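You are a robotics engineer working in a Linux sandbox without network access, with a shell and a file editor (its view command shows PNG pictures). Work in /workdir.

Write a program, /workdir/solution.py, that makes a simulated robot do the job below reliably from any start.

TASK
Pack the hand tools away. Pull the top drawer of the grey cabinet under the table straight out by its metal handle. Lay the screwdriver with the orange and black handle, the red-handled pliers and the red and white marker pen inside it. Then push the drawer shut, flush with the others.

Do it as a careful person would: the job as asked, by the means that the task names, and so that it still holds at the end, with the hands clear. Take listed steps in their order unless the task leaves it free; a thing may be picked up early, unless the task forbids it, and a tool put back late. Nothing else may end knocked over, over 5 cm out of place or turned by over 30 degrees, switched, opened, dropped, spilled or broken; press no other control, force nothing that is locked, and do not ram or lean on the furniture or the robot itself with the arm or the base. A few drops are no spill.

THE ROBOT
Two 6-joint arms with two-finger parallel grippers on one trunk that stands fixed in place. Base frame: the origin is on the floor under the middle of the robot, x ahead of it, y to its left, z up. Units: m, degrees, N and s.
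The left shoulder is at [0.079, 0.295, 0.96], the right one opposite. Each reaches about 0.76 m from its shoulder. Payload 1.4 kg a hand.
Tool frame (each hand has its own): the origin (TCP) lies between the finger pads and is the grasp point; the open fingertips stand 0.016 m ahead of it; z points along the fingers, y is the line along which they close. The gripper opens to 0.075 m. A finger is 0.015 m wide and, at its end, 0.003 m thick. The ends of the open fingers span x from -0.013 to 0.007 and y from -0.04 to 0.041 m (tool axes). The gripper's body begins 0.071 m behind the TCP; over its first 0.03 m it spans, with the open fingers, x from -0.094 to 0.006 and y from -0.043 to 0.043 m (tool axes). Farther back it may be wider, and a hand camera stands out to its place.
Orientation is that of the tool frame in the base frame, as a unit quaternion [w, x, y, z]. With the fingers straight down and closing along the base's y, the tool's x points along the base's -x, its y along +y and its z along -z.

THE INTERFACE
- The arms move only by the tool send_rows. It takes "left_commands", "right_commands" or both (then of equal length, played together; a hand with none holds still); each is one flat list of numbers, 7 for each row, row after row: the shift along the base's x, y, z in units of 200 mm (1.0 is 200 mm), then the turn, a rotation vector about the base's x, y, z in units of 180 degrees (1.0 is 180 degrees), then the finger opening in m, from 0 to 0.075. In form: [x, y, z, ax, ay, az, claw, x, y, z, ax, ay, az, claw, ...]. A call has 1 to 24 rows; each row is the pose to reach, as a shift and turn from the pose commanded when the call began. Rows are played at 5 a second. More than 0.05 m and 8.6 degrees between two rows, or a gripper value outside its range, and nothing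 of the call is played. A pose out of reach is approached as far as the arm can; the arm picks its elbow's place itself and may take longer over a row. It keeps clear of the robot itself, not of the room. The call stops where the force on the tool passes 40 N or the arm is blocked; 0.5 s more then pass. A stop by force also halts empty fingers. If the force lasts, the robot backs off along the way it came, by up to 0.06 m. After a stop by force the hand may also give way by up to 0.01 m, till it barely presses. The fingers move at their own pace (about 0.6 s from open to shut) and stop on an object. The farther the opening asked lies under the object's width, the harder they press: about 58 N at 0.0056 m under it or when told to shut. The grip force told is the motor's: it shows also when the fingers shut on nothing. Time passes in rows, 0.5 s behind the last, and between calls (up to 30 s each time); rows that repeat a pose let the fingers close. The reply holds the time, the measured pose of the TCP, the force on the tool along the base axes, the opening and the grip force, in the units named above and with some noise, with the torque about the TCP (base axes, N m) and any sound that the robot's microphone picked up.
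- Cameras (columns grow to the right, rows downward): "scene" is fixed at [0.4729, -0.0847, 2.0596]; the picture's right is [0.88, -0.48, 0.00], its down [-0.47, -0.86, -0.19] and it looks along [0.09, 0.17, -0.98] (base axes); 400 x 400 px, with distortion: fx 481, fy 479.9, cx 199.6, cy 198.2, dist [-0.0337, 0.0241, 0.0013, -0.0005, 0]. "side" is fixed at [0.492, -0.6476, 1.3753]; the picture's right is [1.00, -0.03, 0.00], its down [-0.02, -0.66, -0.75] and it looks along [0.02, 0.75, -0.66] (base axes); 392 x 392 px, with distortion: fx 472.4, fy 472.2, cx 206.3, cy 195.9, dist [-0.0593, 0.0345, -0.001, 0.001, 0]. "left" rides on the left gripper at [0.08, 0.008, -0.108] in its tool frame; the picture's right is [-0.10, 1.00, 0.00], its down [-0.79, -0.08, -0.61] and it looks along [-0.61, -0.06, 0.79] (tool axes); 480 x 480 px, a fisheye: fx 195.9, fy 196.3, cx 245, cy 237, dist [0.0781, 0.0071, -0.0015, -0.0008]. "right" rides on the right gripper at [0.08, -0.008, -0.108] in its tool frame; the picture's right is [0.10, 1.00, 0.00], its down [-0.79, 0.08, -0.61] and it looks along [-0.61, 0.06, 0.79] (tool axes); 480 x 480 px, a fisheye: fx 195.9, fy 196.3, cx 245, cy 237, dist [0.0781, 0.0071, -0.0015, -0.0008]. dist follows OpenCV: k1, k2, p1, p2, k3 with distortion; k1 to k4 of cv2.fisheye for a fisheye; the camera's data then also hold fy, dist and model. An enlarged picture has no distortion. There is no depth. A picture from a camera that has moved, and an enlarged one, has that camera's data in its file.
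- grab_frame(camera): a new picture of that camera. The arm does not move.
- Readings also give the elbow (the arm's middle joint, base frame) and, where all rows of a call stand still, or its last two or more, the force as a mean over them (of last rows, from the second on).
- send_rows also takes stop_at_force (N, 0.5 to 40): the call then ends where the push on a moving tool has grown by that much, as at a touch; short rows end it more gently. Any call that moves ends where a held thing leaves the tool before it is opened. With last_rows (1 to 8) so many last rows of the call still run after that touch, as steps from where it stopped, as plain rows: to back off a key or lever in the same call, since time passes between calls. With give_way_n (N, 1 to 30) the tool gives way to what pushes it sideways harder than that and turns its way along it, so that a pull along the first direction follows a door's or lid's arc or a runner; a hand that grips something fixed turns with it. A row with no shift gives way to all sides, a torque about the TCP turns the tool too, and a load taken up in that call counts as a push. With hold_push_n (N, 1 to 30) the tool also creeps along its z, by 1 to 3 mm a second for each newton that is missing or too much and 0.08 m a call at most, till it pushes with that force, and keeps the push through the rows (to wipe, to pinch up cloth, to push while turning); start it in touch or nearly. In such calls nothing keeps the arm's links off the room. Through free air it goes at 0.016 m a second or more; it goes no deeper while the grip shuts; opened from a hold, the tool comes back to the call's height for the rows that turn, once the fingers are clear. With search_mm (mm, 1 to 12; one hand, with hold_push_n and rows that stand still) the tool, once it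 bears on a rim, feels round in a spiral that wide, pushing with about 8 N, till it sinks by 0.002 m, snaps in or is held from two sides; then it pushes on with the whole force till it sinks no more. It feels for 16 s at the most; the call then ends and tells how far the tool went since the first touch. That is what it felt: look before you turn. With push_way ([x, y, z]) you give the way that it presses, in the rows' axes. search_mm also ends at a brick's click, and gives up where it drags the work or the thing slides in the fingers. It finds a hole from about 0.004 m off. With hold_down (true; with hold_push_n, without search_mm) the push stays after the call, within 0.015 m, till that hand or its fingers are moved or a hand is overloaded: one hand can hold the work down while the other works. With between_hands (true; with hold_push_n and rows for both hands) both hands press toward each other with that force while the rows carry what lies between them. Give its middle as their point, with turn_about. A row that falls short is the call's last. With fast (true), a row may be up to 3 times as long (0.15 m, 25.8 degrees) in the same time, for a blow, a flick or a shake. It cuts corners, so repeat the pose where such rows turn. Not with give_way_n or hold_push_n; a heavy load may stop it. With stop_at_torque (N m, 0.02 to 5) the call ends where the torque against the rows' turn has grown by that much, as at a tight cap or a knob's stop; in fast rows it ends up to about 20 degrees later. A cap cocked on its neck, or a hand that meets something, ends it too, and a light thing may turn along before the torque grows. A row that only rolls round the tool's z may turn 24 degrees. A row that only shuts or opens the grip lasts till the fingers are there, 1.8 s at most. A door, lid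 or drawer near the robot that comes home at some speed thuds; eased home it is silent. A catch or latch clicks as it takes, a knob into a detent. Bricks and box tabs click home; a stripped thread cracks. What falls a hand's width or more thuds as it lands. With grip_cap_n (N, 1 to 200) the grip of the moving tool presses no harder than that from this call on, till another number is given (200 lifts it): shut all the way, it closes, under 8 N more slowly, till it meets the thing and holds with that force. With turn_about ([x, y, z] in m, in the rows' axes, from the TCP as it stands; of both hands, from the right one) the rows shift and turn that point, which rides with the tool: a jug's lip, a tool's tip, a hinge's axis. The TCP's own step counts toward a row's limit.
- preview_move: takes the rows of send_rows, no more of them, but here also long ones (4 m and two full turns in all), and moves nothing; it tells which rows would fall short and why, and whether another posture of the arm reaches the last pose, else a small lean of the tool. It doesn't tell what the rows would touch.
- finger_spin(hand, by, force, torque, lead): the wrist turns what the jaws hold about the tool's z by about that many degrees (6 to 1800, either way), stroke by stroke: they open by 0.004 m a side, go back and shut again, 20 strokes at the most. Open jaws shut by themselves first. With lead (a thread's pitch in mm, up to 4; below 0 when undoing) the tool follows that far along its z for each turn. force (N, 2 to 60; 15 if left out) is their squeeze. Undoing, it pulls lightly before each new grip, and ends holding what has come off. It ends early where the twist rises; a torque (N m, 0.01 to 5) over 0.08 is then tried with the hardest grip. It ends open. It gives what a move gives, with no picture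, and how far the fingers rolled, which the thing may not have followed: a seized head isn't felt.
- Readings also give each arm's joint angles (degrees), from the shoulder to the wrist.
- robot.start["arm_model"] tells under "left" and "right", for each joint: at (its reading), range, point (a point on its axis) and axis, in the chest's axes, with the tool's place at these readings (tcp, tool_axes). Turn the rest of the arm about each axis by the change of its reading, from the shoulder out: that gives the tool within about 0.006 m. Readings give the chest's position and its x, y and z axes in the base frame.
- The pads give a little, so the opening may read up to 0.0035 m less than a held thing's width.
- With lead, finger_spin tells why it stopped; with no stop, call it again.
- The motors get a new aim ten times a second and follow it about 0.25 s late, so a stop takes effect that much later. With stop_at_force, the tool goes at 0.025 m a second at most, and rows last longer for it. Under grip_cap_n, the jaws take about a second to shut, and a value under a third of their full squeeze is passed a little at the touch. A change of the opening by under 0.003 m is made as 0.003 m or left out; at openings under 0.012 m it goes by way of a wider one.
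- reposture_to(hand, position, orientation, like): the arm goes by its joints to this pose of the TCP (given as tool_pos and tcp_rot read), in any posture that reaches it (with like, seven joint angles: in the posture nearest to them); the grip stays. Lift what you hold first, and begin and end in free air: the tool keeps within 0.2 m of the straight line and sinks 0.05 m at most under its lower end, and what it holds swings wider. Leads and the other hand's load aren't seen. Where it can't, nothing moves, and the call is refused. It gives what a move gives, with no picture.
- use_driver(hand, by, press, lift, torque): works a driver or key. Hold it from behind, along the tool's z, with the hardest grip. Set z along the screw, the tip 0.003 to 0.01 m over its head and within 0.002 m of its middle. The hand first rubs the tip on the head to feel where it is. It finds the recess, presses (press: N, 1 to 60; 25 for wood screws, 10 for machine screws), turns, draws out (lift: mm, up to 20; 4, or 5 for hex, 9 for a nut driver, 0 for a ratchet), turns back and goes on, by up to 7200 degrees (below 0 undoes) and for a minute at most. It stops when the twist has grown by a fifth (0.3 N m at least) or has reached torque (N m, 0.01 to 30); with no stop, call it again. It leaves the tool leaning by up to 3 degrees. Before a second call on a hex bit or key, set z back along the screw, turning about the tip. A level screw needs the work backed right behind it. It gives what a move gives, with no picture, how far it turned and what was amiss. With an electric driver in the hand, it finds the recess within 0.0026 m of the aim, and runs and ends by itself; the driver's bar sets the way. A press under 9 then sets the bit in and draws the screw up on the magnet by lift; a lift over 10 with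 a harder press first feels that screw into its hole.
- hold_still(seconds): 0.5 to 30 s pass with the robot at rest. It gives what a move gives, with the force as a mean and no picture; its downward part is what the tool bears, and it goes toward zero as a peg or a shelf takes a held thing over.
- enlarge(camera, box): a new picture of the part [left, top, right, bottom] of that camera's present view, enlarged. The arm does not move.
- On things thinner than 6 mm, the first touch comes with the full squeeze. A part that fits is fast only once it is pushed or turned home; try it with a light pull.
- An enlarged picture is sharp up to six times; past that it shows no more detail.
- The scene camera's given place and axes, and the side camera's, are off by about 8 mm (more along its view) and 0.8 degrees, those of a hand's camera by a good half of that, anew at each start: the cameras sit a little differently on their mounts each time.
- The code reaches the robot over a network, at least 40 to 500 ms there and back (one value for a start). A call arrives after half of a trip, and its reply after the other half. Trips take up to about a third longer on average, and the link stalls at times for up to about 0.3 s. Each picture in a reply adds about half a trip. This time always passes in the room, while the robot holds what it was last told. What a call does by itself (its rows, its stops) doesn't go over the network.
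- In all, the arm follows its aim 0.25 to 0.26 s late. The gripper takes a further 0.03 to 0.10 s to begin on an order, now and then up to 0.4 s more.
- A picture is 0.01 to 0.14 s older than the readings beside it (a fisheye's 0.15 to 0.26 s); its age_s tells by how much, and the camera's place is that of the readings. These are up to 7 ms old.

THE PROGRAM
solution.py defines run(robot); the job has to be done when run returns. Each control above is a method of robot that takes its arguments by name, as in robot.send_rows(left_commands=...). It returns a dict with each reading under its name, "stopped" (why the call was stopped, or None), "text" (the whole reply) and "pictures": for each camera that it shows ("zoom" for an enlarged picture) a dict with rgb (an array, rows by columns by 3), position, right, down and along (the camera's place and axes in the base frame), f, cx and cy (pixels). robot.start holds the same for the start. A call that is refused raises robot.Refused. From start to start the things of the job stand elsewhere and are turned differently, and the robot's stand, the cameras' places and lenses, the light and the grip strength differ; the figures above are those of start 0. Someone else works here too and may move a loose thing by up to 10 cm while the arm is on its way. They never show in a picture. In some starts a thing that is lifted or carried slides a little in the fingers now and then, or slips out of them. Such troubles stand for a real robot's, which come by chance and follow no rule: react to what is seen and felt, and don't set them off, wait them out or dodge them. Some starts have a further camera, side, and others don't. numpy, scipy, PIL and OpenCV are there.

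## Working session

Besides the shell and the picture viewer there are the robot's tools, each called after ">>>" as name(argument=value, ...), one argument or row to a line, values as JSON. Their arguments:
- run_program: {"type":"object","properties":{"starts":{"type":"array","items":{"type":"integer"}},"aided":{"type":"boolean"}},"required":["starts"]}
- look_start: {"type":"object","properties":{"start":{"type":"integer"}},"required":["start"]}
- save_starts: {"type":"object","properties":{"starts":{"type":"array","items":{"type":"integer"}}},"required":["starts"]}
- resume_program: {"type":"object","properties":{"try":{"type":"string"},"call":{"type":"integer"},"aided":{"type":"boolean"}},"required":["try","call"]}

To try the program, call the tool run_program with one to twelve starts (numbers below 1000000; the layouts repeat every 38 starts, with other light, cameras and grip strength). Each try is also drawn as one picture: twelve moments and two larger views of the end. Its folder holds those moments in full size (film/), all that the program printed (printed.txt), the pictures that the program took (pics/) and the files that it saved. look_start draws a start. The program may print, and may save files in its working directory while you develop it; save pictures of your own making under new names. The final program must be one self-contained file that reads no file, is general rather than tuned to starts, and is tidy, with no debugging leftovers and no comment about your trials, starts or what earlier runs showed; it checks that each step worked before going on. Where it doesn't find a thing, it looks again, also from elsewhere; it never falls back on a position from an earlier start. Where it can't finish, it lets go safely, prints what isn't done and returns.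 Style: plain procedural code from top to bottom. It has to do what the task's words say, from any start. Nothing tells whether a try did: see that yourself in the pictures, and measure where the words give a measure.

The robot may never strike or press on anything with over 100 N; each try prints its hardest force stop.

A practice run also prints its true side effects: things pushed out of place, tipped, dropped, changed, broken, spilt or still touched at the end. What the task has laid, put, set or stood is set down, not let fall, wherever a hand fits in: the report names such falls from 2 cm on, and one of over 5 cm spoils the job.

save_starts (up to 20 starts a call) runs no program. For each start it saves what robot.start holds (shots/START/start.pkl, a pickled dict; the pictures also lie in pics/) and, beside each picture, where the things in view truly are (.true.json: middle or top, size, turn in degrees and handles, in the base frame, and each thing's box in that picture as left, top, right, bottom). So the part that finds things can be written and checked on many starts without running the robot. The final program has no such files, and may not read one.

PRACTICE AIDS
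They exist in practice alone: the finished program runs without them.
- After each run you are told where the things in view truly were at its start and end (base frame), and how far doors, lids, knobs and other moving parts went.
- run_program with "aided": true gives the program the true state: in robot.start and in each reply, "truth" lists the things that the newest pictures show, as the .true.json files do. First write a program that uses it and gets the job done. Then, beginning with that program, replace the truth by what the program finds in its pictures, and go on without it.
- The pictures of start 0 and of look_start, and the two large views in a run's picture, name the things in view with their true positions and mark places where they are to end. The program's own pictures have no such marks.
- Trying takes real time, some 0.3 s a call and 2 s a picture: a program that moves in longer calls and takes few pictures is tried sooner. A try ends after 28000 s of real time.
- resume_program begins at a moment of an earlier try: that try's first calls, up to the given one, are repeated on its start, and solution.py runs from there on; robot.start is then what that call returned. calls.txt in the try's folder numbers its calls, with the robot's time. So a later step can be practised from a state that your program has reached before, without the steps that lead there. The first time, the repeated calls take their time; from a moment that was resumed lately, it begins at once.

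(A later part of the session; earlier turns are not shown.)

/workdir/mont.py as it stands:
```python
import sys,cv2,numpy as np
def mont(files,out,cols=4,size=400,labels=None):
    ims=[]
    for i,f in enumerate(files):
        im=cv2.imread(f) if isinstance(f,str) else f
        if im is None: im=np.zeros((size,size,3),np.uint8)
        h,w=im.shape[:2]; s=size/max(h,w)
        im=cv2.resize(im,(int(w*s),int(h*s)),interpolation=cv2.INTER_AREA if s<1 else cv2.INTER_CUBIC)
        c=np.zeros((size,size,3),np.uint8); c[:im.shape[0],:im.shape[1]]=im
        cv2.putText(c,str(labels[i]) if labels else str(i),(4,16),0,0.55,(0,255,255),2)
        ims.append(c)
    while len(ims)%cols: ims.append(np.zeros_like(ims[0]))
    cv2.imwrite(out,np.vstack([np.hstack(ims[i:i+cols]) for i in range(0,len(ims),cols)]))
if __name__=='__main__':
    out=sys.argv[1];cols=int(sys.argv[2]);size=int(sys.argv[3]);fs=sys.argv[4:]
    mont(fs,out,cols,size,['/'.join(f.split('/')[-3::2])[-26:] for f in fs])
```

```bash
cd /workdir && cat src/b_see.py src/b_see2.py
```

```text
# ---------------------------------------------------------------- seeing

def project(pic, points):
    """Pixels (column, row) of points in the base frame; far off the picture if out of view."""
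    rays = np.asarray(points, float) - pic["position"]
    x, y, z = rays @ pic["right"], rays @ pic["down"], rays @ pic["along"]
    k = pic.get("dist", np.zeros(5))
    radius = np.hypot(x, y) + 1e-12
    angle = np.arctan2(radius, z)
    if pic.get("model") == "fisheye":
        seen = angle < 1.08
        scale = angle * np.polyval([k[3], k[2], k[1], k[0], 1], angle ** 2) / radius
        a, b = x * scale, y * scale
    else:
        seen = angle < 1.0
        x, y = x / np.maximum(z, 1e-3), y / np.maximum(z, 1e-3)
        r2 = x * x + y * y
        scale = np.polyval([k[4], k[1], k[0], 1], r2)
        a = x * scale + 2 * k[2] * x * y + k[3] * (r2 + 2 * x * x)
        b = y * scale + 2 * k[3] * x * y + k[2] * (r2 + 2 * y * y)
    pixels = np.stack([pic["f"] * a + pic["cx"], pic.get("fy", pic["f"]) * b + pic["cy"]], -1)
    return np.where(seen[..., None], pixels, -1e4)


def sample(image, pixels):
    """Values of an image at a two-dimensional array of pixels; zero outside it."""
    return cv2.remap(image, np.float32(pixels), None, cv2.INTER_LINEAR)


def level_view(pic, middle, half, z, cell):
    """The picture redrawn on the level plane at height z: redness, yellowness and brightness."""
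    steps = np.arange(-half, half, cell)
    x, y = np.meshgrid(middle[0] + steps, middle[1] + steps)
    pixels = project(pic, np.stack([x, y, np.full_like(x, z)], -1))
    rgb = cv2.GaussianBlur(np.float32(pic["rgb"]), (0, 0), 0.5)
    red, green, blue = np.moveaxis(np.log(sample(rgb, pixels) + 10), -1, 0)
    shown = pic.get("shown", np.ones(rgb.shape[:2]))
    return SimpleNamespace(colour=np.stack([red - green, green - blue, 0.3 * green], -1),
                           seen=np.float32(sample(np.float32(shown), pixels) > 0.99),
                           corner=np.asarray(middle[:2]) - half, cell=cell,
                           xy=np.stack([x, y], -1))


def climb(score, start, spread, count=300, rounds=6):
    """Maximises a vectorised score near start by ever narrower random sampling."""
    rng = np.random.default_rng(0)
    best, mean, cov = start, start, np.diag(np.square(spread))
    for _ in range(rounds):
        trials = np.vstack([best, rng.multivariate_normal(mean, cov, count)])
        scores = score(trials)
        elite = trials[np.argsort(-scores)[:20 + count // 75]]
        best, mean, cov = elite[0], elite.mean(0), 1.3 * np.cov(elite.T)
    return best, scores.max()


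def placed(points, places):
    """Points in a tool's own plane, moved to each of the places (x, y, yaw)."""
    places = np.atleast_2d(places)
    turn = np.exp(1j * np.radians(places[:, 2:3]))
    moved = (points[..., 0] + 1j * points[..., 1]) * turn + places[:, :1] + 1j * places[:, 1:2]
    return np.stack([moved.real, moved.imag], -1)


def tool_pattern(name, ground, cell, rim):
    """Points on a tool and on a rim of ground around it, with the colours expected there."""
    x, y = np.meshgrid(np.arange(-60, 61) * cell, np.arange(-30, 31) * cell)
    rgb = np.zeros(x.shape + (3,))
    for grow in (rim, 0.0):
        for x0, y0, x1, y1, half, colour in STROKES[name]:
            run = complex(x1 - x0, y1 - y0)
            local = (x - x0 + 1j * (y - y0)) * abs(run) / run
            inside = (abs(local.real - abs(run) / 2) < abs(run) / 2 + grow) & (abs(local.imag) < half + grow)
            rgb[inside] = ground if grow else colour
    drawn = rgb[..., 0] > 0
    red, green, blue = np.log(rgb[drawn] + 10).T
    return np.stack([x[drawn], y[drawn]], -1), np.float32(np.stack([red - green, green - blue, 0.3 * green], -1))


def likeness(view, pattern, places):
    """Correlation of a pattern with the view, at each place (x, y, yaw, length scale, width scale)."""
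    points, expected = pattern
    pixels = (placed(points * places[:, None, 3:5], places) - view.corner) / view.cell
    seen = sample(view.seen, pixels) > 0.99
    weight = np.float32(seen / (seen.sum(1, keepdims=True) + 1e-6))[:, None]
    found = sample(view.colour, pixels)
    found, wanted = found - weight @ found, expected - weight @ expected
    both, own, ideal = [(weight @ product).sum((1, 2)) for product in (found * wanted, found ** 2, wanted ** 2)]
    share = seen.mean(1) * ideal / expected.var(0).sum()
    return both / np.sqrt((own + 0.003) * ideal + 1e-9) * np.minimum(1, 0.3 + 0.85 * np.minimum(share, seen.mean(1)))


def find_tool(pic, name, surface_z, near, within):
    """Best place for a tool lying on a surface, within a distance of near, and its likeness."""
    view = level_view(pic, near, within + 0.12, surface_z + 1.2 * HALF_HEIGHT[name], 0.002)
    ground = WOOD if surface_z > FRONT_TOP_Z else DRAWER_GREY
    coarse, fine = tool_pattern(name, ground, 0.0066, 0.012), tool_pattern(name, ground, 0.002, 0.01)
    redness = cv2.GaussianBlur(view.colour[..., 0], (0, 0), 1.2)
    redness = (ndimage.white_tophat(redness, 21) * view.seen)[::2, ::2].ravel()
    seeds = view.xy[::2, ::2].reshape(-1, 2)[np.argsort(-redness)[:1200]]
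    anchor = fine[0][np.argmax(fine[1][:, 0] - np.linalg.norm(fine[0] - ANCHOR[name], axis=1))]
    places, scores = [], []
    for yaw in range(0, 360, 6):
        middles = seeds - placed(anchor, [0, 0, yaw])[0]
        places.append(np.c_[middles, np.tile([yaw, 1, 1], (len(seeds), 1))])
        scores.append(likeness(view, coarse, places[-1]) * (np.linalg.norm(middles - near[:2], axis=1) < within))
    places, scores = np.vstack(places), np.hstack(scores)

    def fit(trials):
        return likeness(view, fine, trials) - ((trials[:, 3:] - 1) ** 2).sum(1)

    results = []
    for _ in range(3):
        start = places[scores.argmax()]
        results.append(climb(fit, start, [0.004, 0.004, 3, 0.04, 0.04], count=120))
        alike = np.cos(np.radians(places[:, 2] - start[2])) > 0.8
        scores[alike & (np.linalg.norm(places[:, :2] - start[:2], axis=1) < 0.025)] = -1
    place, score = max(results, key=lambda result: result[1])
    return pose_of(place[0], place[1], surface_z, place[2]), score


def find_table_edge(pic):
    """The table's edge that faces the robot: its direction from the base, and its distance."""
    view = level_view(pic, (0.45, 0.1), 0.6, TABLE_Z, 0.003)
    wood = np.float32(view.colour[..., 0] + view.colour[..., 1] > 0.12) * view.seen
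    light = view.colour[..., 2] / 0.3 - 2 * view.colour[..., 0]
    away, along = np.meshgrid(np.arange(0.22, 0.6, 0.003), np.arange(-0.6, 0.6, 0.006))
    best = (0.0, None, None)
    for heading in np.arange(-80, 80, 0.5):
        pixels = (placed(np.stack([away, along], -1), [0, 0, heading]) - view.corner) / view.cell
        level, wooden = sample(light, pixels), sample(wood, pixels)
        steps = np.clip(level[:, 2:] - level[:, :-2], -0.2, 0.2) * wooden[:, 2:] * wooden[:, :-2]
        length = steps.sum(0) * 0.006 / 0.2
        if length.max() > best[0]:
            best = (length.max(), heading, away[0, length.argmax() + 1])
    return best


def moved(pose, points):
    """Points given in a frame, or in each of many frames, expressed outside it."""
    return np.asarray(points) @ np.swapaxes(pose[..., :3, :3], -1, -2) + pose[..., None, :3, 3]


def pose_of(x, y, z, yaw=0.0, lean=0.0, pitch=0.0):
    """Frames as 4 x 4 matrices, turned about z by yaw, about x by lean and about y against pitch."""
    x, y, z, yaw, lean, pitch = np.broadcast_arrays(x, y, z, yaw, lean, pitch)
    turns = Rotation.from_euler("ZXY", np.stack([yaw, lean, -pitch], -1).reshape(-1, 3), degrees=True)
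    poses = np.zeros(x.shape + (4, 4))
    poses[..., :3, :3] = turns.as_matrix().reshape(x.shape + (3, 3))
    poses[..., 3] = np.stack([x, y, z, np.ones(x.shape)], -1)
    return poses


def find_cabinet(pic, tcp, guess, leeway):
    """Fits the seams round the drawer fronts. Gives the cabinet's frame and the share of seams seen.

    The hand's true tilt differs from its reading, so the fit may also turn the view about the TCP.
    """
    cell, seam_z = 0.0015, FRONT_TOP_Z - DRAWER_PITCH * np.arange(5)
    level = [(-HANDLE_OUT, y, z) for y in np.linspace(-0.92, 0.92, 14) * FRONT_HALF for z in seam_z]
    upright = [(-HANDLE_OUT, y, z) for y in (-FRONT_HALF, FRONT_HALF) for z in np.arange(0.25, 0.59, 0.008)]
    eye, pivot = moved(np.linalg.inv(guess), [pic["position"], tcp])
    y, z = np.meshgrid(np.arange(-0.45, 0.45, cell), np.arange(0, 0.75, cell))
    pixels = project(pic, moved(guess, np.stack([np.full_like(y, -HANDLE_OUT), y, z], -1)))
    flat = np.log(sample(cv2.GaussianBlur(np.float32(pic["rgb"]).mean(2), (0, 0), 0.7), pixels) + 12)
    seams = [ndimage.black_tophat(ndimage.uniform_filter(flat, along), along[::-1]) for along in ((1, 13), (13, 1))]
    spread = np.r_[3, 3, 3, leeway]

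    def darkness(maps, trials):
        turns = Rotation.from_rotvec(trials[:, :3], degrees=True).as_matrix()
        found = []
        for points, dark in zip((level, upright), maps):
            rays = (points + trials[:, None, 3:] - pivot) @ turns + pivot - eye
            hits = eye[1:] + rays[..., 1:] * (-HANDLE_OUT - eye[0]) / rays[..., :1]
            found.append(sample(dark, (hits + [0.45, 0]) / cell))
        return np.hstack(found)

    fits = [np.r_[np.zeros(4), across, 0] for across in np.linspace(-2, 2, 5) * leeway[1]]
    for blur, scale in ((9, 1), (4, 0.4), (1.2, 0.15)):
        maps = [cv2.GaussianBlur(np.clip(dark - 0.02, 0, 0.08), (0, 0), blur) * (2 + blur) for dark in seams]
        results = [climb(lambda trials: darkness(maps, trials).mean(1) - 0.001 * ((trials / spread) ** 2).sum(1),
                         fit, scale * np.minimum(spread, [3, 3, 3, 0.025, 0.04, 0.01]), rounds=10) for fit in fits]
        fits = [fit for fit, _ in results]
    best = max(results, key=lambda result: result[1])[0]
    return guess @ pose_of(*best[3:]), (darkness(seams, best[None]) > 0.04).mean()


def find_mount(pic, pose, gap):
    """How far a hand's camera sits from its given place, in the tool frame, told by the dark fingers' outline.

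    Also gives the contrast along that outline, which says how far to trust it.
    """
    edge = ndimage.zoom(FINGER_OUTLINE, (6, 1), order=1, mode="nearest") + [0, gap / 2, 0]
    edges = moved(pose, [edge, edge[::-1] * [1, -1, 1]])
    runs = np.diff(project(pic, edges), axis=1).reshape(-1, 2)
    lengths = np.linalg.norm(runs, axis=1)
    inward = 1.5 * runs[:, ::-1] * [1, -1] / lengths[:, None]
    middles = (edges[:, 1:] + edges[:, :-1]).reshape(-1, 3) / 2
    light = np.log(cv2.GaussianBlur(np.float32(pic["rgb"][..., 0]), (0, 0), 1.0) + 10)

    def contrast(trials):
        pixels = project(pic, middles - (trials @ pose[:3, :3].T)[:, None])
        steps = np.clip(sample(light, pixels - inward) - sample(light, pixels + inward), -0.5, 0.7)
        return np.average(steps, axis=1, weights=lengths)

    return climb(contrast, np.zeros(3), [0.004, 0.003, 0.005], count=600)
```

```bash
cd /workdir && cat src/c_arm.py src/d_plan.py
```

```text
# ---------------------------------------------------------------- the arms' geometry

def joints_for(hand, poses):
    """Joint angles that come nearest to the poses of a hand, and whether they reach them."""
    x, y, z = np.moveaxis(poses[..., :3, :3], -1, 0)
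    wrist = poses[..., :3, 3] - poses[..., :3, :3] @ WRIST_TO_TCP - ARM_BASE * [1, SIDE[hand], 1]
    swing = np.arctan2(wrist[..., 1], wrist[..., 0])
    cos, sin = np.cos(swing), np.sin(swing)
    dip = np.pi - np.arctan2(z[..., 0] * cos + z[..., 1] * sin, -z[..., 2])
    out = np.hypot(wrist[..., 0], wrist[..., 1]) - SHOULDER_OUT - WRIST * np.sin(dip)
    up = wrist[..., 2] - WRIST * np.cos(dip)
    chord, lower = np.clip(np.hypot(out, up), 0.05, LONGEST_CHORD), np.hypot(FOREARM, ELBOW_OFFSET)
    shoulder = np.arctan2(out, up) - np.arccos((UPPER_ARM ** 2 + chord ** 2 - lower ** 2) / (2 * UPPER_ARM * chord))
    elbow = np.arccos((chord ** 2 - UPPER_ARM ** 2 - lower ** 2) / (2 * UPPER_ARM * lower))
    elbow = elbow + np.arctan2(ELBOW_OFFSET, FOREARM)
    normal = np.stack([-np.cos(dip) * cos, -np.cos(dip) * sin, np.sin(dip)], -1)
    yaw = np.arcsin(np.clip(z[..., 1] * cos - z[..., 0] * sin, -1, 1))
    roll = np.arctan2((y * normal).sum(-1), -(x * normal).sum(-1))
    joints = np.degrees(np.stack([swing, shoulder, elbow, dip - shoulder - elbow, yaw, roll], -1))
    allowed = np.clip(joints, LOWEST, HIGHEST)
    return allowed, (allowed == joints).all(-1) & (chord == np.hypot(out, up))


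def arm_at(hand, joints):
    """The hand's poses at these joint angles, and the middles of balls along the arm."""
    swing, shoulder, elbow, pitch, yaw, roll = np.moveaxis(np.radians(joints), -1, 0)[..., None]
    out = np.cos(swing) * [1, 0, 0] + np.sin(swing) * [0, 1, 0]
    sideways = np.cross(UP, out)

    def way(dip):
        return out * np.sin(dip) + UP * np.cos(dip)

    bend = ARM_BASE * [1, SIDE[hand], 1] + SHOULDER_OUT * out + UPPER_ARM * way(shoulder)
    knuckle = bend + ELBOW_OFFSET * way(shoulder + elbow - np.pi / 2)
    cuff = knuckle + FOREARM * way(shoulder + elbow)
    ahead, normal = way(shoulder + elbow + pitch), way(shoulder + elbow + pitch - np.pi / 2)
    wrist, beside = cuff + WRIST * ahead, sideways * np.cos(yaw) - ahead * np.sin(yaw)
    poses = np.tile(np.eye(4), out.shape[:-1] + (1, 1))
    poses[..., :3, 0] = beside * np.sin(roll) - normal * np.cos(roll)
    poses[..., :3, 1] = beside * np.cos(roll) + normal * np.sin(roll)
    poses[..., :3, 2] = ahead * np.cos(yaw) + sideways * np.sin(yaw)
    poses[..., :3, 3] = wrist + poses[..., :3, :3] @ WRIST_TO_TCP
    forearm = [start + share * (cuff - start) for start in (bend, knuckle) for share in (0, 0.35, 0.6, 0.8)]
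    return poses, np.stack(forearm + [cuff, wrist + 0.062 * normal], -2)


def pose_at(hand, joints):
    return arm_at(hand, joints)[0]


def finger_balls(opening, side):
    return (FINGER_BALLS + [0, opening / 2, 0, 0]) * [1, side, 1, 1]


def tool_balls(name):
    """A tool's shape as balls in its own frame, whose origin lies on the surface under it."""
    balls = []
    for x0, y0, x1, y1, half, _ in STROKES[name]:
        inset = min(half, (x1 - x0) / 2)
        for x, y in np.linspace((x0 + inset, y0), (x1 - inset, y1), 1 + int((x1 - x0) / 0.03)):
            balls.append((x, y, HALF_HEIGHT[name], half))
    return np.array(balls)


def furniture_boxes(pulled):
    """The table, the cabinet and its drawer as boxes (low corner, high corner) in the cabinet's frame."""
    front, wall = pulled - HANDLE_OUT, DRAWER_HALF + 0.01
    return np.array([[(-2, -2, TABLE_Z - 0.03), (TABLE_LIP, 2, TABLE_Z)],
                     [(-2, -wall, 0), (front, wall, DRAWER_FLOOR_Z)],
                     [(-2, -2, FRONT_TOP_Z), (-HANDLE_OUT, 2, TABLE_Z - 0.03)],
                     [(-2, DRAWER_HALF, 0), (front, wall, DRAWER_WALL_Z)],
                     [(-2, -wall, 0), (front, -DRAWER_HALF, DRAWER_WALL_Z)],
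                     [(front - FRONT_THICK, -FRONT_HALF, 0), (front, FRONT_HALF, FRONT_TOP_Z)],
                     [(-2, -wall, 0), (front - FRONT_THICK - DRAWER_DEEP, wall, DRAWER_WALL_Z)]])


def box_distance(points, boxes):
    """Distance of points to the nearest box; below zero inside one."""
    nearest, coordinates = np.inf, np.moveaxis(points, -1, 0).reshape(3, -1)
    for low, high in boxes[..., None]:
        outside = np.maximum(low - coordinates, coordinates - high)
        nearest = np.minimum(nearest, np.sqrt((np.maximum(outside, 0) ** 2).sum(0)) + np.minimum(outside.max(0), 0))
    return nearest.reshape(points.shape[:-1])


def body_balls(hand, joints, opening, load=()):
    """Middles and radii of the balls of an arm, its hand and the hand's load."""
    poses, arm = arm_at(hand, joints)
    own = np.vstack([finger_balls(opening, 1), finger_balls(opening, -1), BODY_BALLS, *load])
    return np.concatenate([moved(poses, own[:, :3]), arm], -2), np.r_[own[:, 3], np.full(arm.shape[-2], 0.034)]


def clearance(job, middles, radii):
    """Free room between each ball and the furniture or the robot's trunk."""
    furniture = box_distance(moved(np.linalg.inv(job.cabinet), middles), furniture_boxes(job.pulled))
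    return np.minimum(furniture, box_distance(middles, ROBOT_BOXES)) - radii


def crowding(room, wished):
    """A cost that grows as the room around the balls falls short of the wished room."""
    return (np.maximum(1 - room / wished, 0) ** 2).sum(-1)


# ---------------------------------------------------------------- planning

def grid(*axes):
    """Every combination of the given values, as one flat array for each axis."""
    return [axis.ravel() for axis in np.meshgrid(*axes)]


def clutter_room(job, middles, radii):
    """Free room between each ball and the loose things that are not being handled."""
    return np.minimum(job.clutter.query(middles, distance_upper_bound=0.07)[0], 1) - radii


def strain(job, hand, poses, opening):
    """The cost of putting a hand at each pose; infinite where it cannot go."""
    joints, reached = joints_for(hand, poses)
    joints, costs = joints[reached], np.full(len(poses), np.inf)
    balls = body_balls(hand, joints, opening)
    room = clearance(job, *balls)
    costs[reached] = (np.where(room.min(-1) > 0.001, crowding(room, 0.02), np.inf)
                      + crowding(clutter_room(job, *balls), 0.012)
                      + 0.5 * crowding(np.minimum(joints - LOWEST, HIGHEST - joints), 12)
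                      + 2 * crowding(joints[:, 2:3], 65))
    return costs


def possible_grips(job, name, place):
    """All ways in which either hand can grip a tool that lies at a place, the cheapest first."""
    spots = np.array(GRIP_SPOTS[name])
    index, flip, lean, pitch = grid(range(len(spots)), (0, 180), range(-40, 41, 5), range(-20, 46, 5))
    x, y, width, opening, costs = spots[index].T
    holds = pose_of(x, y, HALF_HEIGHT[name], flip, lean, pitch) @ FINGERS_DOWN
    rise_x, rise_y, rise_z = np.abs(holds[:, 2, :3]).T
    lowest = HALF_HEIGHT[name] - FINGERTIP * rise_z - 0.0055 * rise_x - width / 2 * rise_y
    holds = holds @ pose_of(0, 0, lowest / rise_z)
    uneven = width * rise_y / HALF_HEIGHT[name]
    costs = costs + (pitch / 45) ** 2 + np.where(uneven < 1.35, 2.5 * uneven ** 2 + 0.5 * uneven, np.inf)
    grips = []
    for hand in SIDE:
        total = costs.copy()
        for value in set(opening):
            total[opening == value] += strain(job, hand, place @ holds[opening == value], value)
        grips += [SimpleNamespace(hand=hand, hold=holds[i], width=width[i], opening=opening[i], cost=total[i],
                                  key=(hand, flip[i], index[i], lean[i], pitch[i]))
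                  for i in np.flatnonzero(np.isfinite(total))]
    return sorted(grips, key=lambda grip: grip.cost)


def resting_places(job, name, relay):
    """Where a tool may be laid, and the cost of each: in the drawer or, as a relay, on the table before it."""
    balls = tool_balls(name)
    out, across, yaw = grid(np.arange(0, 0.2, 0.02), np.linspace(-0.05, 0.05, 11), range(0, 360, 15))
    places = pose_of(out, across, DRAWER_FLOOR_Z, yaw)
    middles = moved(places, balls[:, :3])
    room = box_distance(middles, furniture_boxes(job.pulled)[2:]) - balls[:, 3]
    fits = (room.min(1) > 0.015) & (middles[..., 0].min(1) > -HANDLE_OUT)
    costs = crowding(room, 0.03) + 4 * out + ((abs(across) - LANES[name]) / 0.03) ** 2 * (LANES[name] > 0)
    costs += 60 * LANES[name] * np.sin(np.radians(yaw)) ** 2
    places, costs = job.cabinet @ places[fits], costs[fits]
    if relay:
        out, across, yaw = grid((-0.07, -0.1, -0.14), np.arange(-0.3, 0.16, 0.03), (-15, 0, 15, 165, 180, 195))
        stops = job.cabinet @ pose_of(out, across, TABLE_Z, yaw)
        reach = np.linalg.norm(stops[:, :2, 3] - ARM_BASE[:2] * [1, -1], axis=1)
        places, costs = np.vstack([places, stops]), np.r_[costs, RELAY_COST + 20 * (reach - reach.min())]
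    return places, costs + crowding(clutter_room(job, moved(places, balls[:, :3]), balls[:, 3]), 0.015)


def plan_transfer(job, name, place, relay, former=None):
    """The cheapest grip together with a place to lay the tool, which keeps its attitude on the way."""
    goals, goal_costs = resting_places(job, name, relay)
    best, least = None, np.inf
    for grip in possible_grips(job, name, place):
        cost = grip.cost + (0.0 if former is None else 0.3 * sum(a != b for a, b in zip(grip.key, former.key)))
        hopeful = cost + goal_costs < least
        if hopeful.any():
            totals = cost + goal_costs[hopeful] + strain(job, grip.hand, goals[hopeful] @ grip.hold, grip.width + LET_GO)
            if totals.min() < least:
                best, least = grip, totals.min()
                best.goal, best.total = goals[hopeful][totals.argmin()], least
    return best
```

```bash
cd /workdir && cat src/e_move.py src/f_job.py
```

```text
# ---------------------------------------------------------------- moving

def read_pose(job, hand):
    pose = pose_of(*job.reading[f"{hand}_tool_pos"])
    pose[:3, :3] = Rotation.from_quat(np.roll(job.reading[f"{hand}_tcp_rot"], -1)).as_matrix()
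    return pose


def tcp_of(job, hand):
    return np.array(job.reading[f"{hand}_tool_pos"])


def gap_of(job, hand):
    return job.reading[f"{hand}_finger_gap"]


def holding(job, hand):
    return job.opening[hand] == 0 and gap_of(job, hand) > 0.004


def shifted(pose, shift):
    return pose_of(*shift) @ pose


def turn_between(start, end):
    """Rotation vector, in degrees about the base's axes, from one pose to another."""
    return Rotation.from_matrix(end[..., :3, :3] @ np.swapaxes(start[..., :3, :3], -1, -2)).as_rotvec(degrees=True)


def evened(hand, path, step):
    """A path of joint angles, spaced anew so that the hand goes at most a step or 6 degrees at a time."""
    poses = pose_at(hand, path)
    lengths = np.maximum(np.linalg.norm(np.diff(poses[:, :3, 3], axis=0), axis=1) / step,
                         np.linalg.norm(turn_between(poses[:-1], poses[1:]), axis=1) / 6)
    gone = np.r_[0, np.cumsum(lengths + 1e-9)]
    marks = np.linspace(0, gone[-1], int(gone[-1]) + 2)
    return np.stack([np.interp(marks, gone, joint) for joint in path.T], -1)


def play(job, hand, path, step, rest=0, **options):
    """Takes a hand along a path of joint angles and lets it rest for some rows. False if it was stopped."""
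    poses = pose_at(hand, np.vstack([evened(hand, path, step)[1:]] + [path[-1]] * rest))
    for part in np.split(poses, range(24, len(poses), 24)):
        rows = np.c_[(part - job.aim[hand])[:, :3, 3] / 0.2, turn_between(job.aim[hand], part) / 180,
                     np.full(len(part), job.opening[hand])]
        job.reading = job.robot.send_rows(**{f"{hand}_commands": rows.ravel().tolist()}, **options)
        if job.reading["stopped"] or "out of reach" in job.reading["text"]:
            job.aim[hand] = read_pose(job, hand)
            return False
        job.aim[hand] = part[-1]
    return True


def straight_path(hand, start, end):
    """Joint angles along a straight line, the hand turning the way round that its wrist allows."""
    shares, turn, paths = np.linspace(0, 1, 40)[:, None], turn_between(start, end), []
    angle = np.linalg.norm(turn)
    for way_round in [turn, turn * (1 - 360 / angle)] if angle > 60 else [turn]:
        poses = start + shares[..., None] * (end - start)
        poses[:, :3, :3] = Rotation.from_rotvec(shares * way_round, degrees=True).as_matrix() @ start[:3, :3]
        paths.append(joints_for(hand, poses)[0])
    return min(paths, key=lambda path: abs(np.diff(path, axis=0)).max())


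def reach(job, hand, pose, step=SLOW, **options):
    return play(job, hand, straight_path(hand, job.aim[hand], pose), step, **options)


def nudge(job, hand, shift, **options):
    return reach(job, hand, shifted(job.aim[hand], shift), **options)


def set_fingers(job, hand, opening, **options):
    job.opening[hand] = min(opening, 0.075)
    return reach(job, hand, job.aim[hand], rest=5, **options)


def settle(job, hand, pose):
    """Goes to a pose, and aims past it for as long as friction keeps the hand off it."""
    reach(job, hand, pose)
    for _ in range(3):
        miss = pose[:3, 3] - tcp_of(job, hand)
        if np.linalg.norm(miss) > 0.003:
            nudge(job, hand, np.clip(miss, -0.005, 0.005))


def cleared(job, hand, path, load):
    """Bends a path of joint angles away from whatever it passes closely, leaving its ends in place."""
    path = evened(hand, path, 0.012)
    index = np.arange(len(path))[:, None]
    freedom = np.minimum(1, np.minimum(index, index[::-1]) / 5)
    probes = np.vstack([np.zeros(6), 0.2 * np.eye(6)])
    for _ in range(60):
        costs = crowding(clearance(job, *body_balls(hand, path[:, None] + probes, job.opening[hand], load)), 0.03)
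        slope = np.clip((costs[:, 1:] - costs[:, :1]) / 0.2, -1, 1)
        path = np.clip(path - 0.5 * freedom * ndimage.gaussian_filter1d(slope * freedom, 2, axis=0), LOWEST, HIGHEST)
        path = joints_for(hand, pose_at(hand, path))[0]
    room = clearance(job, *body_balls(hand, path, job.opening[hand], load)).min(1)
    if room.min() < min(0, room[0], room[-1]) - 0.005:
        raise RuntimeError(f"the {hand} arm has no clear way")
    return path


def follow(job, hand, path, step, load=()):
    """Goes along a cleared path, and on again if stopped on the way. Ends early if the load is lost."""
    for _ in range(3):
        path = cleared(job, hand, path, load)
        if play(job, hand, path, step) or (load and not holding(job, hand)):
            return
        now = joints_for(hand, job.aim[hand])[0]
        ahead = min(abs(path - now).max(1).argmin() + 4, len(path) - 1)
        path = np.vstack([np.linspace(now, path[ahead], 20), path[ahead:]])
    raise RuntimeError(f"the {hand} arm is blocked")


def travel(job, hand, *poses):
    """Swings an empty hand through the poses by its joints."""
    corners = joints_for(hand, np.array([job.aim[hand], *poses]))[0]
    follow(job, hand, np.vstack([np.linspace(start, end, 60) for start, end in zip(corners, corners[1:])]), BRISK)


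def carry(job, hand, load, *poses):
    """Takes a loaded hand through the poses along straight lines."""
    legs = [straight_path(hand, start, end) for start, end in zip([job.aim[hand], *poses], poses)]
    follow(job, hand, np.vstack(legs), STEADY, [load])


def park(job, hand):
    """Takes a hand to its own side, out of the other's way and out of the cameras' view."""
    pose = pose_at(hand, PARKED[hand])
    if not np.allclose(job.aim[hand], pose, atol=0.005):
        travel(job, hand, shifted(job.aim[hand], UP * np.clip(0.9 - job.aim[hand][2, 3], 0, 0.1)), pose)


def feel_down(job, hand, goal, way):
    """Lowers a hand along a way through the goal until it bears on something.

    The force readings are mostly friction, so a touch is told by the hand's no longer sinking.
    Gives the height over the goal at which it came to rest.
    """
    reach(job, hand, shifted(goal, -0.025 * way))
    stalls = 0
    for _ in range(16):
        miss = goal[:3, 3] - tcp_of(job, hand)
        steering = np.clip(0.6 * (miss - way * miss[2] / way[2]), -0.004, 0.004)
        before = tcp_of(job, hand)[2]
        nudge(job, hand, -0.005 * UP if stalls else 0.005 * way / -way[2] + steering)
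        stalls = stalls + 1 if before - tcp_of(job, hand)[2] < 0.002 else 0
        if stalls >= (2 if before - goal[2, 3] < 0.012 else 4):
            break
    return tcp_of(job, hand)[2] - goal[2, 3]


# ---------------------------------------------------------------- looking

def look(job, camera):
    """A new picture. That of a hand's camera is corrected for its mount and tells which pixels the hand hides."""
    if camera not in SIDE:
        return job.robot.grab_frame(camera=camera)["pictures"][camera]
    job.reading = job.robot.hold_still(seconds=0.5)
    pic = dict(job.robot.grab_frame(camera=camera)["pictures"][camera])
    pose, gap = read_pose(job, camera), gap_of(job, camera)
    job.mount[camera] = max(job.mount[camera], find_mount(pic, pose, gap), key=lambda mount: mount[1])
    pic["position"] = pic["position"] + pose[:3, :3] @ job.mount[camera][0]
    shown = np.ones(pic["rgb"].shape[:2], np.uint8)
    for side in (-1, 1):
        finger = (np.vstack([FINGER_OUTLINE, FINGER_ROOT]) + [0, gap / 2, 0]) * [1, side, 1]
        pixels = np.int32(project(pic, moved(pose, finger)))
        cv2.fillConvexPoly(shown, cv2.convexHull(pixels), 0)
        shown[pixels[-1, 1] - 20:] = 0
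    pic["shown"] = cv2.erode(shown, np.ones((9, 9), np.uint8))
    return pic


def note_clutter(job, pic, name, place, half):
    """Notes what lies on the table around a tool, as points of another colour than the wood."""
    view = level_view(pic, place[:2, 3], half, TABLE_Z + 0.008, 0.004)
    points = np.dstack([view.xy, np.full(view.seen.shape, TABLE_Z + 0.012)])
    on_table = (view.seen > 0) & (moved(np.linalg.inv(job.cabinet), points)[..., 0] < -0.03)
    hue = view.colour[..., :2]
    odd = np.linalg.norm(hue - np.median(hue[on_table], axis=0), axis=-1) > 0.16 if on_table.any() else False
    points = points[ndimage.binary_opening(on_table & odd, np.ones((2, 2)))]
    balls = tool_balls(name)
    own = np.linalg.norm(points[:, None] - moved(place, balls[:, :3]), axis=-1) < balls[:, 3] + 0.018
    job.table_things = points[~own.any(1)]


def mind_clutter(job, name):
    """Sets what a hand has to keep clear of while it handles one tool."""
    laid = []
    for other, place in job.packed.items():
        outline = tool_pattern(other, WOOD, 0.004, 0.0)[0]
        laid += [moved(place, np.insert(outline, 2, HALF_HEIGHT[other], axis=1))] * (other != name)
    job.clutter = cKDTree(np.vstack([job.table_things, *laid]))


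def survey(job, name):
    """Looks for a tool on the table with the fixed cameras. Gives its place, or None."""
    for hand in SIDE:
        park(job, hand)
    middle = moved(job.cabinet, [(-0.25, -0.2, 0)])[0]
    for camera in ("scene", "side"):
        if camera in job.robot.start["pictures"]:
            pic = look(job, camera)
            place, score = find_tool(pic, name, TABLE_Z, middle, 0.55)
            if score > 0.55:
                note_clutter(job, pic, name, place, 0.6)
                return place
    return None


# ---------------------------------------------------------------- the drawer

def handle_pose(job, pulled):
    """The right hand's pose on the bar: slanted under the table while the drawer is in, upright when out."""
    lean, pitch = np.interp(pulled, (0, 0.1, 0.3), (52, 32, 10)), np.interp(pulled, (0, 0.3), (0, -18))
    return job.cabinet @ pose_of(pulled, 0, HANDLE_Z, 90, lean, pitch) @ FINGERS_DOWN


def drawer_out(job):
    """How far the drawer is out, as read from the hand that holds its bar."""
    return moved(np.linalg.inv(job.cabinet), [tcp_of(job, "right")])[0, 0]


def locate_cabinet(job):
    """Finds the table's edge from above, and then the cabinet under it with the right hand's camera."""
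    length, heading, distance = find_table_edge(look(job, "scene"))
    for along in (0.0, 0.2, -0.15):
        edge = pose_of(distance / np.cos(np.radians(heading)), 0, 0, heading + 180)
        job.cabinet = edge @ pose_of(-TABLE_LIP, along, 0)
        travel(job, "right", job.cabinet @ pose_of(0.17, 0.04, 0.63, 90, 30) @ FINGERS_DOWN)
        cabinet, share = find_cabinet(look(job, "right"), tcp_of(job, "right"), job.cabinet, (0.025, 0.08, 0.008))
        if share > 0.55:
            job.cabinet = cabinet
            return
    raise RuntimeError("the cabinet was not found")


def grip_handle(job):
    """Takes hold of the top drawer's bar with the right hand."""
    for _ in range(3):
        job.opening["right"] = 0.045
        travel(job, "right", handle_pose(job, job.pulled) @ pose_of(0, 0, -0.045))
        if job.pulled < 0.01:
            cabinet, share = find_cabinet(look(job, "right"), tcp_of(job, "right"), job.cabinet, (0.012, 0.012, 0.008))
            if share < 0.6:
                continue
            job.cabinet = cabinet
        settle(job, "right", handle_pose(job, job.pulled))
        set_fingers(job, "right", 0.0, grip_cap_n=15)
        if 0.007 < gap_of(job, "right") < 0.018:
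            return
        release_handle(job)
    raise RuntimeError("the drawer's handle could not be gripped")


def release_handle(job):
    set_fingers(job, "right", 0.04, grip_cap_n=200)
    reach(job, "right", job.aim["right"] @ pose_of(0, 0, -0.045))


def slide_drawer(job, to, step):
    """Draws or pushes the held bar along the runners."""
    start = moved(np.linalg.inv(job.cabinet), [job.aim["right"][:3, 3]])[0, 0]
    poses = shifted(handle_pose(job, np.linspace(start, to, 40)), (job.aim["right"] - handle_pose(job, start))[:3, 3])
    play(job, "right", joints_for("right", np.array([job.aim["right"], *poses]))[0], step)
    job.pulled = drawer_out(job)


def open_drawer(job):
    grip_handle(job)
    job.shut_at = drawer_out(job)
    slide_drawer(job, 0.32, SLOW)
    release_handle(job)


def shut_drawer(job):
    park(job, "left")
    grip_handle(job)
    slide_drawer(job, 0.02, SLOW)
    slide_drawer(job, job.shut_at - 0.016, 0.003)
    slide_drawer(job, job.pulled - 0.004, SLOW)
    release_handle(job)


# ---------------------------------------------------------------- the tools

def way_down(pose):
    """The steepest way down that keeps a thing between the fingers."""
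    way = pose[:3, 1] * pose[2, 1] - UP
    return way / np.linalg.norm(way)


def approach(job, name, place, relay):
    """Brings a hand over a tool and corrects the plan by what its camera sees. Gives plan and place."""
    plan = None
    for height in (HIGH_LOOK, LOW_LOOK) * 3:
        mind_clutter(job, name)
        plan = plan_transfer(job, name, place, relay, plan)
        if plan is None:
            break
        park(job, "left" if plan.hand == "right" else "right")
        job.opening[plan.hand] = 0.075
        travel(job, plan.hand, shifted(place @ plan.hold, -height * way_down(place @ plan.hold)))
        pic = look(job, plan.hand)
        seen, score = find_tool(pic, name, place[2, 3], place[:2, 3], 0.15)
        if score < 0.55:
            break
        along, across = (np.linalg.inv(place) @ seen)[:2, 3]
        if height == LOW_LOOK and abs(along) < 0.03 and abs(across) < 0.015 and abs(turn_between(place, seen)[2]) < 8:
            return plan, seen @ pose_of(-along, 0, 0)    # a low, slanting view tells little about distance
        place = seen
    return None, place


def pick_up(job, plan, place):
    """Grips a tool and lifts it. False if the fingers came up empty."""
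    hand, pose = plan.hand, place @ plan.hold
    way, rise = way_down(pose), pose[2, 1]
    set_fingers(job, hand, plan.opening)
    spare = (plan.opening - plan.width) / 2
    feel_down(job, hand, pose @ pose_of(0, spare * np.clip(rise, -0.45, 0.45), 0), way)
    job.opening[hand] = 0.0
    nudge(job, hand, way * spare * abs(rise), step=0.003, rest=6)
    return holding(job, hand)


def way_into_drawer(job, plan, load):
    """The hand's poses from over the table's edge down to just over the tool's place in the drawer."""
    pose = np.linalg.inv(job.cabinet) @ plan.goal @ plan.hold
    balls = np.vstack([BODY_BALLS, load])
    out = max(0, TABLE_LIP + 0.03 - (moved(pose, balls[:, :3])[:, 0] - balls[:, 3]).min())
    high = TABLE_Z + CARRY_HEIGHT - DRAWER_FLOOR_Z
    shifts = [(-0.05 - pose[0, 3], 0, high), (out, 0, high), (out, 0, 0.13), (0, 0, 0.04)]
    return [job.cabinet @ shifted(pose, shift) for shift in shifts]


def lay_down(job, name, plan):
    """Carries the held tool to its goal, over table and drawer only, and sets it down there."""
    hand, pose, load = plan.hand, plan.goal @ plan.hold, tool_balls(name)
    load[:, :3] = moved(np.linalg.inv(plan.hold), load[:, :3])
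    way = way_into_drawer(job, plan, load) if plan.goal[2, 3] < FRONT_TOP_Z else [shifted(pose, CARRY_HEIGHT * UP)]
    carry(job, hand, load, shifted(job.aim[hand], UP * (way[0] - job.aim[hand])[2, 3]), *way)
    if not holding(job, hand):
        return False
    feel_down(job, hand, pose, -UP)
    held = holding(job, hand)
    nudge(job, hand, 0.006 * UP)
    set_fingers(job, hand, gap_of(job, hand) + LET_GO)
    reach(job, hand, shifted(pose, -0.04 * way_down(pose)))
    travel(job, hand, *way[-2:0:-1], shifted(way[min(1, len(way) - 1)], 0.03 * UP))
    return held


def pack_tool(job, name):
    relay = True
    for _ in range(6):
        place = survey(job, name)
        if place is None:
            return False
        plan, place = approach(job, name, place, relay)
        if plan is not None and pick_up(job, plan, place) and lay_down(job, name, plan):
            if plan.goal[2, 3] < FRONT_TOP_Z:
                job.packed[name] = plan.goal
                return True
            relay = False
    return False


def run(robot):
    job = SimpleNamespace(robot=robot, reading=robot.start, cabinet=pose_of(0, 0, 0, 180), pulled=0.0, packed={},
                          opening={hand: 0.075 for hand in SIDE}, mount={hand: (np.zeros(3), 0.42) for hand in SIDE})
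    job.aim = {hand: read_pose(job, hand) for hand in SIDE}
    for hand in SIDE:
        park(job, hand)
    locate_cabinet(job)
    open_drawer(job)
    for name in STROKES:
        pack_tool(job, name)
    shut_drawer(job)
    park(job, "right")
```

```bash
cd /workdir && cat src/z_dev.py; cat mock.py; cat ov.py; cat summ.py
```

```text
# ---- dev wrapper
import pickle as _pk, time as _tm, traceback as _tb
np.set_printoptions(precision=1, suppress=True, linewidth=220)
_D = SimpleNamespace(n=0, truth={}, job=None, name=None, plan=None)
_EXTRA = True
_N = {'screwdriver': 'cross screwdriver', 'pliers': 'pliers', 'marker': 'marker pen'}
def _log(*a):
    with open('log.txt', 'a') as f: print(*a, file=f)
def _fmt(v):
    if isinstance(v, np.ndarray) and v.shape == (4, 4):
        return f"<{v[0,3]:.3f},{v[1,3]:.3f},{v[2,3]:.3f},{np.degrees(np.arctan2(v[1,0],v[0,0])):.0f}>"
    if isinstance(v, SimpleNamespace):
        if hasattr(v, 'robot'): _D.job = v; return ''
        if hasattr(v, 'hold'): return f"[{' '.join(str(k) for k in v.key)} {v.cost:.1f}/{getattr(v,'total',0):.1f} goal{_fmt(np.linalg.inv(_D.job.cabinet)@v.goal)}]"
        return 'ns'
    if isinstance(v, dict): return 'pic'
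    if isinstance(v, (tuple, list)): return '(' + ' '.join(_fmt(x) for x in v) + ')'
    if isinstance(v, (float, np.floating)): return f'{v:.3f}'
    if isinstance(v, np.ndarray): return _fmt(v.tolist()) if v.size <= 6 else 'arr'
    return str(v)
class _Spy:
    def __init__(s, r): s.r = r; s.start = r.start; s.Refused = r.Refused; s.note(r.start)
    def note(s, r):
        for t in r.get('truth', []):
            o = _D.truth.get(t['name']); _D.truth[t['name']] = t
            if o and 'centre' in t and _D.job and min(_D.job.opening.values()) > 0 and np.linalg.norm(np.subtract(t['centre'], o['centre'])) > 0.008:
                _log('## moved', _D.n, t['name'], np.subtract(t['centre'], o['centre']) * 1000, t.get('yaw', 0) - o.get('yaw', 0))
    def __getattr__(s, k):
        def f(**kw):
            r = getattr(s.r, k)(**kw); _D.n += 1; s.note(r)
            if k == 'send_rows':
                h = 'left' if 'left_commands' in kw else 'right'; rows = np.reshape(kw[h + '_commands'], (-1, 7))
                aim = _D.job.aim[h][:3, 3] + rows[-1, :3] * .2; p = np.array(r[h + '_tool_pos'])
                extra = {a: b for a, b in r.items() if a not in s.start and 'mean' not in a and 'allow' not in a}
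                _log(f"      .{_D.n} {h[0]}{len(rows)} t{r['clock']}", p * 1000, 'lag', (p - aim) * 1000, 'F', np.array(r[h + '_force']), 'gap', r[h + '_finger_gap'], r[h + '_grip_force'], np.delete(r[h + '_joint angles'], 2).round().astype(int))
                t = _D.truth.get(_N.get(_D.name))
                if t and rows[-1, 6] == 0 and _D.plan and _D.plan.hand == h:
                    e = _read_pose(SimpleNamespace(reading=r), h) @ np.linalg.inv(_D.plan.hold)
                    _log('      .  inhand', moved(np.linalg.inv(e), [t['centre']])[0] * 1000, round((t.get('yaw', 0) - np.degrees(np.arctan2(e[1, 0], e[0, 0])) + 180) % 360 - 180), t.get('tilt'))
                if r['stopped'] or extra: _log('!!', _D.n, r['stopped'] or '', extra or '')
            return r
        return f
def _wrap(name):
    g = globals()[name]
    def f(*a, **kw):
        args = ' '.join(_fmt(x) for x in a)
        if name == 'pack_tool': _D.name = a[1]
        if name == 'pick_up': _D.plan = a[1]
        if name == 'grip_handle': _D.plan = None
        if _EXTRA and name == 'feel_down' and holding(a[0], a[1]): look(a[0], a[1])
        r = g(*a, **kw); more = ''
        if _EXTRA and name == 'lay_down': look(a[0], a[2].hand)
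        if name == 'lay_down' and _N[a[1]] in _D.truth and 'H' in _D.truth:
            t = _D.truth[_N[a[1]]]; more = 'TRUE' + _fmt(np.linalg.inv(_D.truth['H']) @ pose_of(*t['centre'], t.get('yaw', 0))) + f" tilt {t.get('tilt')} drawer {_D.truth['top drawer']['now']}"
        if name in ('plan_transfer', 'pick_up', 'find_mount', 'find_cabinet'): args = ''
        if name in ('find_tool', 'feel_down'): args = a[1]
        if name == 'look':
            _pk.dump(dict(pic=r, reading=_D.job.reading, truth=dict(_D.truth), cabinet=_D.job.cabinet, pulled=_D.job.pulled), open(f'p{_D.n:03d}_{a[1]}.pkl', 'wb')); return r
        if name == 'find_tool' and _N[a[1]] in _D.truth:
            t = _D.truth[_N[a[1]]]; more = 'ERR' + _fmt(np.linalg.inv(pose_of(*t['centre'], t.get('yaw', 0))) @ r[0])
        if name == 'find_cabinet' and 'H' in _D.truth: more = 'ERR' + _fmt(np.linalg.inv(_D.truth['H']) @ r[0])
        if name == 'slide_drawer': more = _fmt(_D.job.pulled)
        _log(_D.n, name, args, '->', _fmt(r), more); return r
    globals()[name] = f
for _n in ('look find_tool find_cabinet find_mount find_drawer find_table_edge plan_transfer feel_down pick_up lay_down pack_tool grip_handle slide_drawer').split():
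    if _n in globals(): _wrap(_n)
_read_pose = read_pose
def read_pose(job, hand):
    _D.job = job; return _read_pose(job, hand)
_run = run
def run(robot):
    spy = _Spy(robot); t = _tm.process_time()
    if 'top drawer' in _D.truth: _D.truth['H'] = pose_of(*_D.truth['top drawer']['handles'][0][:2], 0, -135)
    try: _run(spy)
    except Exception: _log(_tb.format_exc()); print(_tb.format_exc()[-400:])
    _log('cpu', round(_tm.process_time() - t), 'calls', _D.n)
"""kinematic mock with truth perception"""
import sys,time,pickle,traceback
import sol_dev as S
from sol_dev import *
from summ import truth
N={'screwdriver':'cross screwdriver','pliers':'pliers','marker':'marker pen'}
class Refused(Exception): pass
class Mock:
    Refused=Refused
    def __init__(s,n,rng=None):
        s.start=pickle.load(open(f'shots/{n}/start.pkl','rb'));T=truth(n);H=T['top drawer']['handles'][0]
        s.cab=pose_of(H[0],H[1],0,-135);s.P={k:pose_of(*T[N[k]]['centre'][:2],TABLE_Z,T[N[k]]['yaw']) for k in N}
        if rng:
            for k in N:
                while True:
                    p=shifted(s.P[k],[*rng.uniform(-.07,.07,2),0])@pose_of(0,0,0,rng.uniform(-180,180) if k!='pliers' else rng.uniform(-30,30))
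                    if (np.linalg.inv(s.cab)@p)[0,3]<-0.04 and np.hypot(p[0,3]-.06,p[1,3]-.3)<0.715 and p[0,3]>0.22: break
                s.P[k]=p
        s.r=dict(s.start);s.r['stopped']=None;s.r['text']=''
        s.pose={h:read_pose(SimpleNamespace(reading=s.r),h) for h in SIDE};s.held={};s.pulled=0.;s.worst=(1,'');s.calls=0;s.rows=0;s.self=(1,'');s.over=(0,'');s.jump=(0,'')
    def hold_still(s,seconds): return dict(s.r)
    def grab_frame(s,camera): return dict(pictures=s.start['pictures'])
    def enlarge(s,camera,box): return dict(pictures=dict(zoom=s.start['pictures'][camera]))
    def send_rows(s,left_commands=None,right_commands=None,**kw):
        h='left' if left_commands else 'right';rows=np.reshape(left_commands or right_commands,(-1,7));assert len(rows)<=24
        s.calls+=1;s.rows+=len(rows)
        d=np.diff(np.vstack([np.zeros(7),rows]),axis=0)
        assert np.linalg.norm(d[:,:3],axis=1).max()*.2<0.05 and np.linalg.norm(d[:,3:6],axis=1).max()*180<8.6,(np.linalg.norm(d[:,:3],axis=1).max()*.2,np.linalg.norm(d[:,3:6],axis=1).max()*180)
        p0=s.pose[h];where='/'.join(f.name for f in traceback.extract_stack()[2:-2])
        for row in rows:
            p=shifted(p0,row[:3]*.2);p[:3,:3]=Rotation.from_rotvec(row[3:6]*np.pi).as_matrix()@p0[:3,:3]
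            s.jump=max(s.jump,(round(abs(joints_for(h,p)[0]-joints_for(h,s.pose[h])[0]).max()),where));s.pose[h]=p
            L=np.linalg.inv(s.cab)@p;g=row[6]
            if g==0 and h not in s.held:
                if np.linalg.norm(L[:3,3]-[s.pulled,0,HANDLE_Z])<0.02: s.held[h]=('bar',None)
                for k in N:
                    if np.linalg.norm(moved(s.P[k],tool_balls(k)[:,:3])-p[:3,3],axis=1).min()<0.04: s.held[h]=(k,None)
            if g>0: s.held.pop(h,None)
            if h in s.held: g={'bar':.012,'marker':.018,'pliers':.015,'screwdriver':.03}[s.held[h][0]]
            floor=TABLE_Z if L[0,3]<TABLE_LIP and L[2,3]>0.7 else DRAWER_FLOOR_Z
            low=moved(p,[(x,y*g/2,.016) for x in(-.005,.006) for y in(-1,1)])[:,2].min()
            p=shifted(p,UP*max(0,floor-low));load=[]
            if h in s.held:
                k,rel=s.held[h]
                if k=='bar':
                    s.pulled=float(np.clip(L[0,3],0,.315));p=shifted(p,s.cab[:3,0]*(s.pulled-L[0,3]))
                else:
                    if rel is None or low<floor: rel=np.linalg.inv(p)@shifted(s.P[k],UP*(floor-s.P[k][2,3]));s.held[h]=(k,rel)
                    s.P[k]=p@rel;b=tool_balls(k);b[:,:3]=moved(rel,b[:,:3]);b[:,3]-=0.004;load=[b]
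                    c=(np.linalg.inv(s.cab)@s.P[k])[:3,3]
                    if c[0]>0: s.over=max(s.over,(round(max(abs(c[1]),c[0]-s.pulled+0.16),3),k))
            q,ok=joints_for(h,p);m,r=body_balls(h,q,g,load)
            c=box_distance(moved(np.linalg.inv(s.cab),m),furniture_boxes(s.pulled))-r
            s.worst=min(s.worst,(round(c.min(),3),f'b{c.argmin()} '+where));c=box_distance(m,ROBOT_BOXES)-r
            s.self=min(s.self,(round(c.min(),3),f'b{c.argmin()} '+where))
        s.r[h+'_tool_pos']=p[:3,3].tolist();s.r[h+'_tcp_rot']=np.roll(Rotation.from_matrix(p[:3,:3]).as_quat(),1).tolist();s.r[h+'_finger_gap']=g
        return dict(s.r)
def one(n,rng=None):
    m=Mock(n,rng)
    S.find_table_edge=lambda pic:(0.6,45.,-m.cab[:3,3]@m.cab[:3,0]-TABLE_LIP+(rng.uniform(-.035,.035) if rng else 0))
    S.find_cabinet=lambda *a:(m.cab,0.8)
    S.find_tool=lambda pic,name,z,near,within:(m.P[name],0.8*(abs(m.P[name][2,3]-z)<0.05))
    def nc(job,pic,name,place,half):
        job.table_things=np.vstack([moved(m.P[k],np.insert(tool_pattern(k,WOOD,0.004,0)[0],2,.012,axis=1)) for k in N if k!=name])
    S.note_clutter=nc;t=time.time();err=''
    try: S.run(m)
    except Exception as e: err=repr(e)+'/'.join(f.name for f in traceback.extract_tb(e.__traceback__)[2:])
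    f=lambda w:f'{w[0]} {w[1]}'
    print(n,'in' if all(p[2,3]<.6 for p in m.P.values()) else 'NOT',round(m.pulled,3),m.calls,m.rows,'room',f(m.worst) if m.worst[0]<-0.0005 else '','self',f(m.self) if m.self[0]<0.005 else '','over',f(m.over) if m.over[0]>0.07 else '','jump',f(m.jump) if m.jump[0]>15 else '',err,f't{time.time()-t:.0f}',flush=True)
if __name__=='__main__':
    rng=np.random.default_rng(int(sys.argv[3])) if len(sys.argv)>3 else None
    for n in range(int(sys.argv[1]),38,int(sys.argv[2])): one(n,rng)
"""python3 ov.py cols size file[:tool].. -> v/a.png with mask outline and fit"""
import sys,pickle,glob
from sol_dev import *
from mont import mont
N={'screwdriver':'cross screwdriver','pliers':'pliers','marker':'marker pen'}
ims=[];lab=[]
for a in sys.argv[3:]:
    f,*n=a.split(':');f=glob.glob(f'runs/{f}*.pkl')[0];d=pickle.load(open(f,'rb'));pic=d['pic'];im=pic['rgb'][...,::-1].copy();l=f[5:-4].replace('start','')
    if 'shown' in pic: cv2.drawContours(im,cv2.findContours(pic['shown'],cv2.RETR_LIST,cv2.CHAIN_APPROX_NONE)[0],-1,(0,255,0),1)
    ims.append(im);lab.append(l)
mont(ims,'v/a.png',int(sys.argv[1]),int(sys.argv[2]),lab)
import pickle,json,glob,sys,numpy as np
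def truth(s):
    T={}
    for f in glob.glob(f'shots/{s}/pics/*.true.json'):
        for t in json.load(open(f))['things']: T[t['name']]=t
    return T
if __name__=='__main__':
  for s in range(int(sys.argv[1]),int(sys.argv[2])):
    d=pickle.load(open(f'shots/{s}/start.pkl','rb'));T=truth(s)
    dr=T.get('top drawer')
    print(s,'side' in d['pictures'],'L',d['left_tool_pos'],'R',d['right_tool_pos'],'chest',d['chest position'],'scene',d['pictures']['scene']['position'],d['pictures']['scene']['rgb'].shape, d['pictures']['scene']['f'])
    if dr: print('   drawer',dr['handles'],round(np.degrees(np.arctan2(dr['axis'][1],dr['axis'][0]))),dr['shut_open'])
    print('   ',' | '.join(f"{k[:10]} {t['centre']} {t.get('yaw')}" for k,t in sorted(T.items()) if k!='top drawer'))
```

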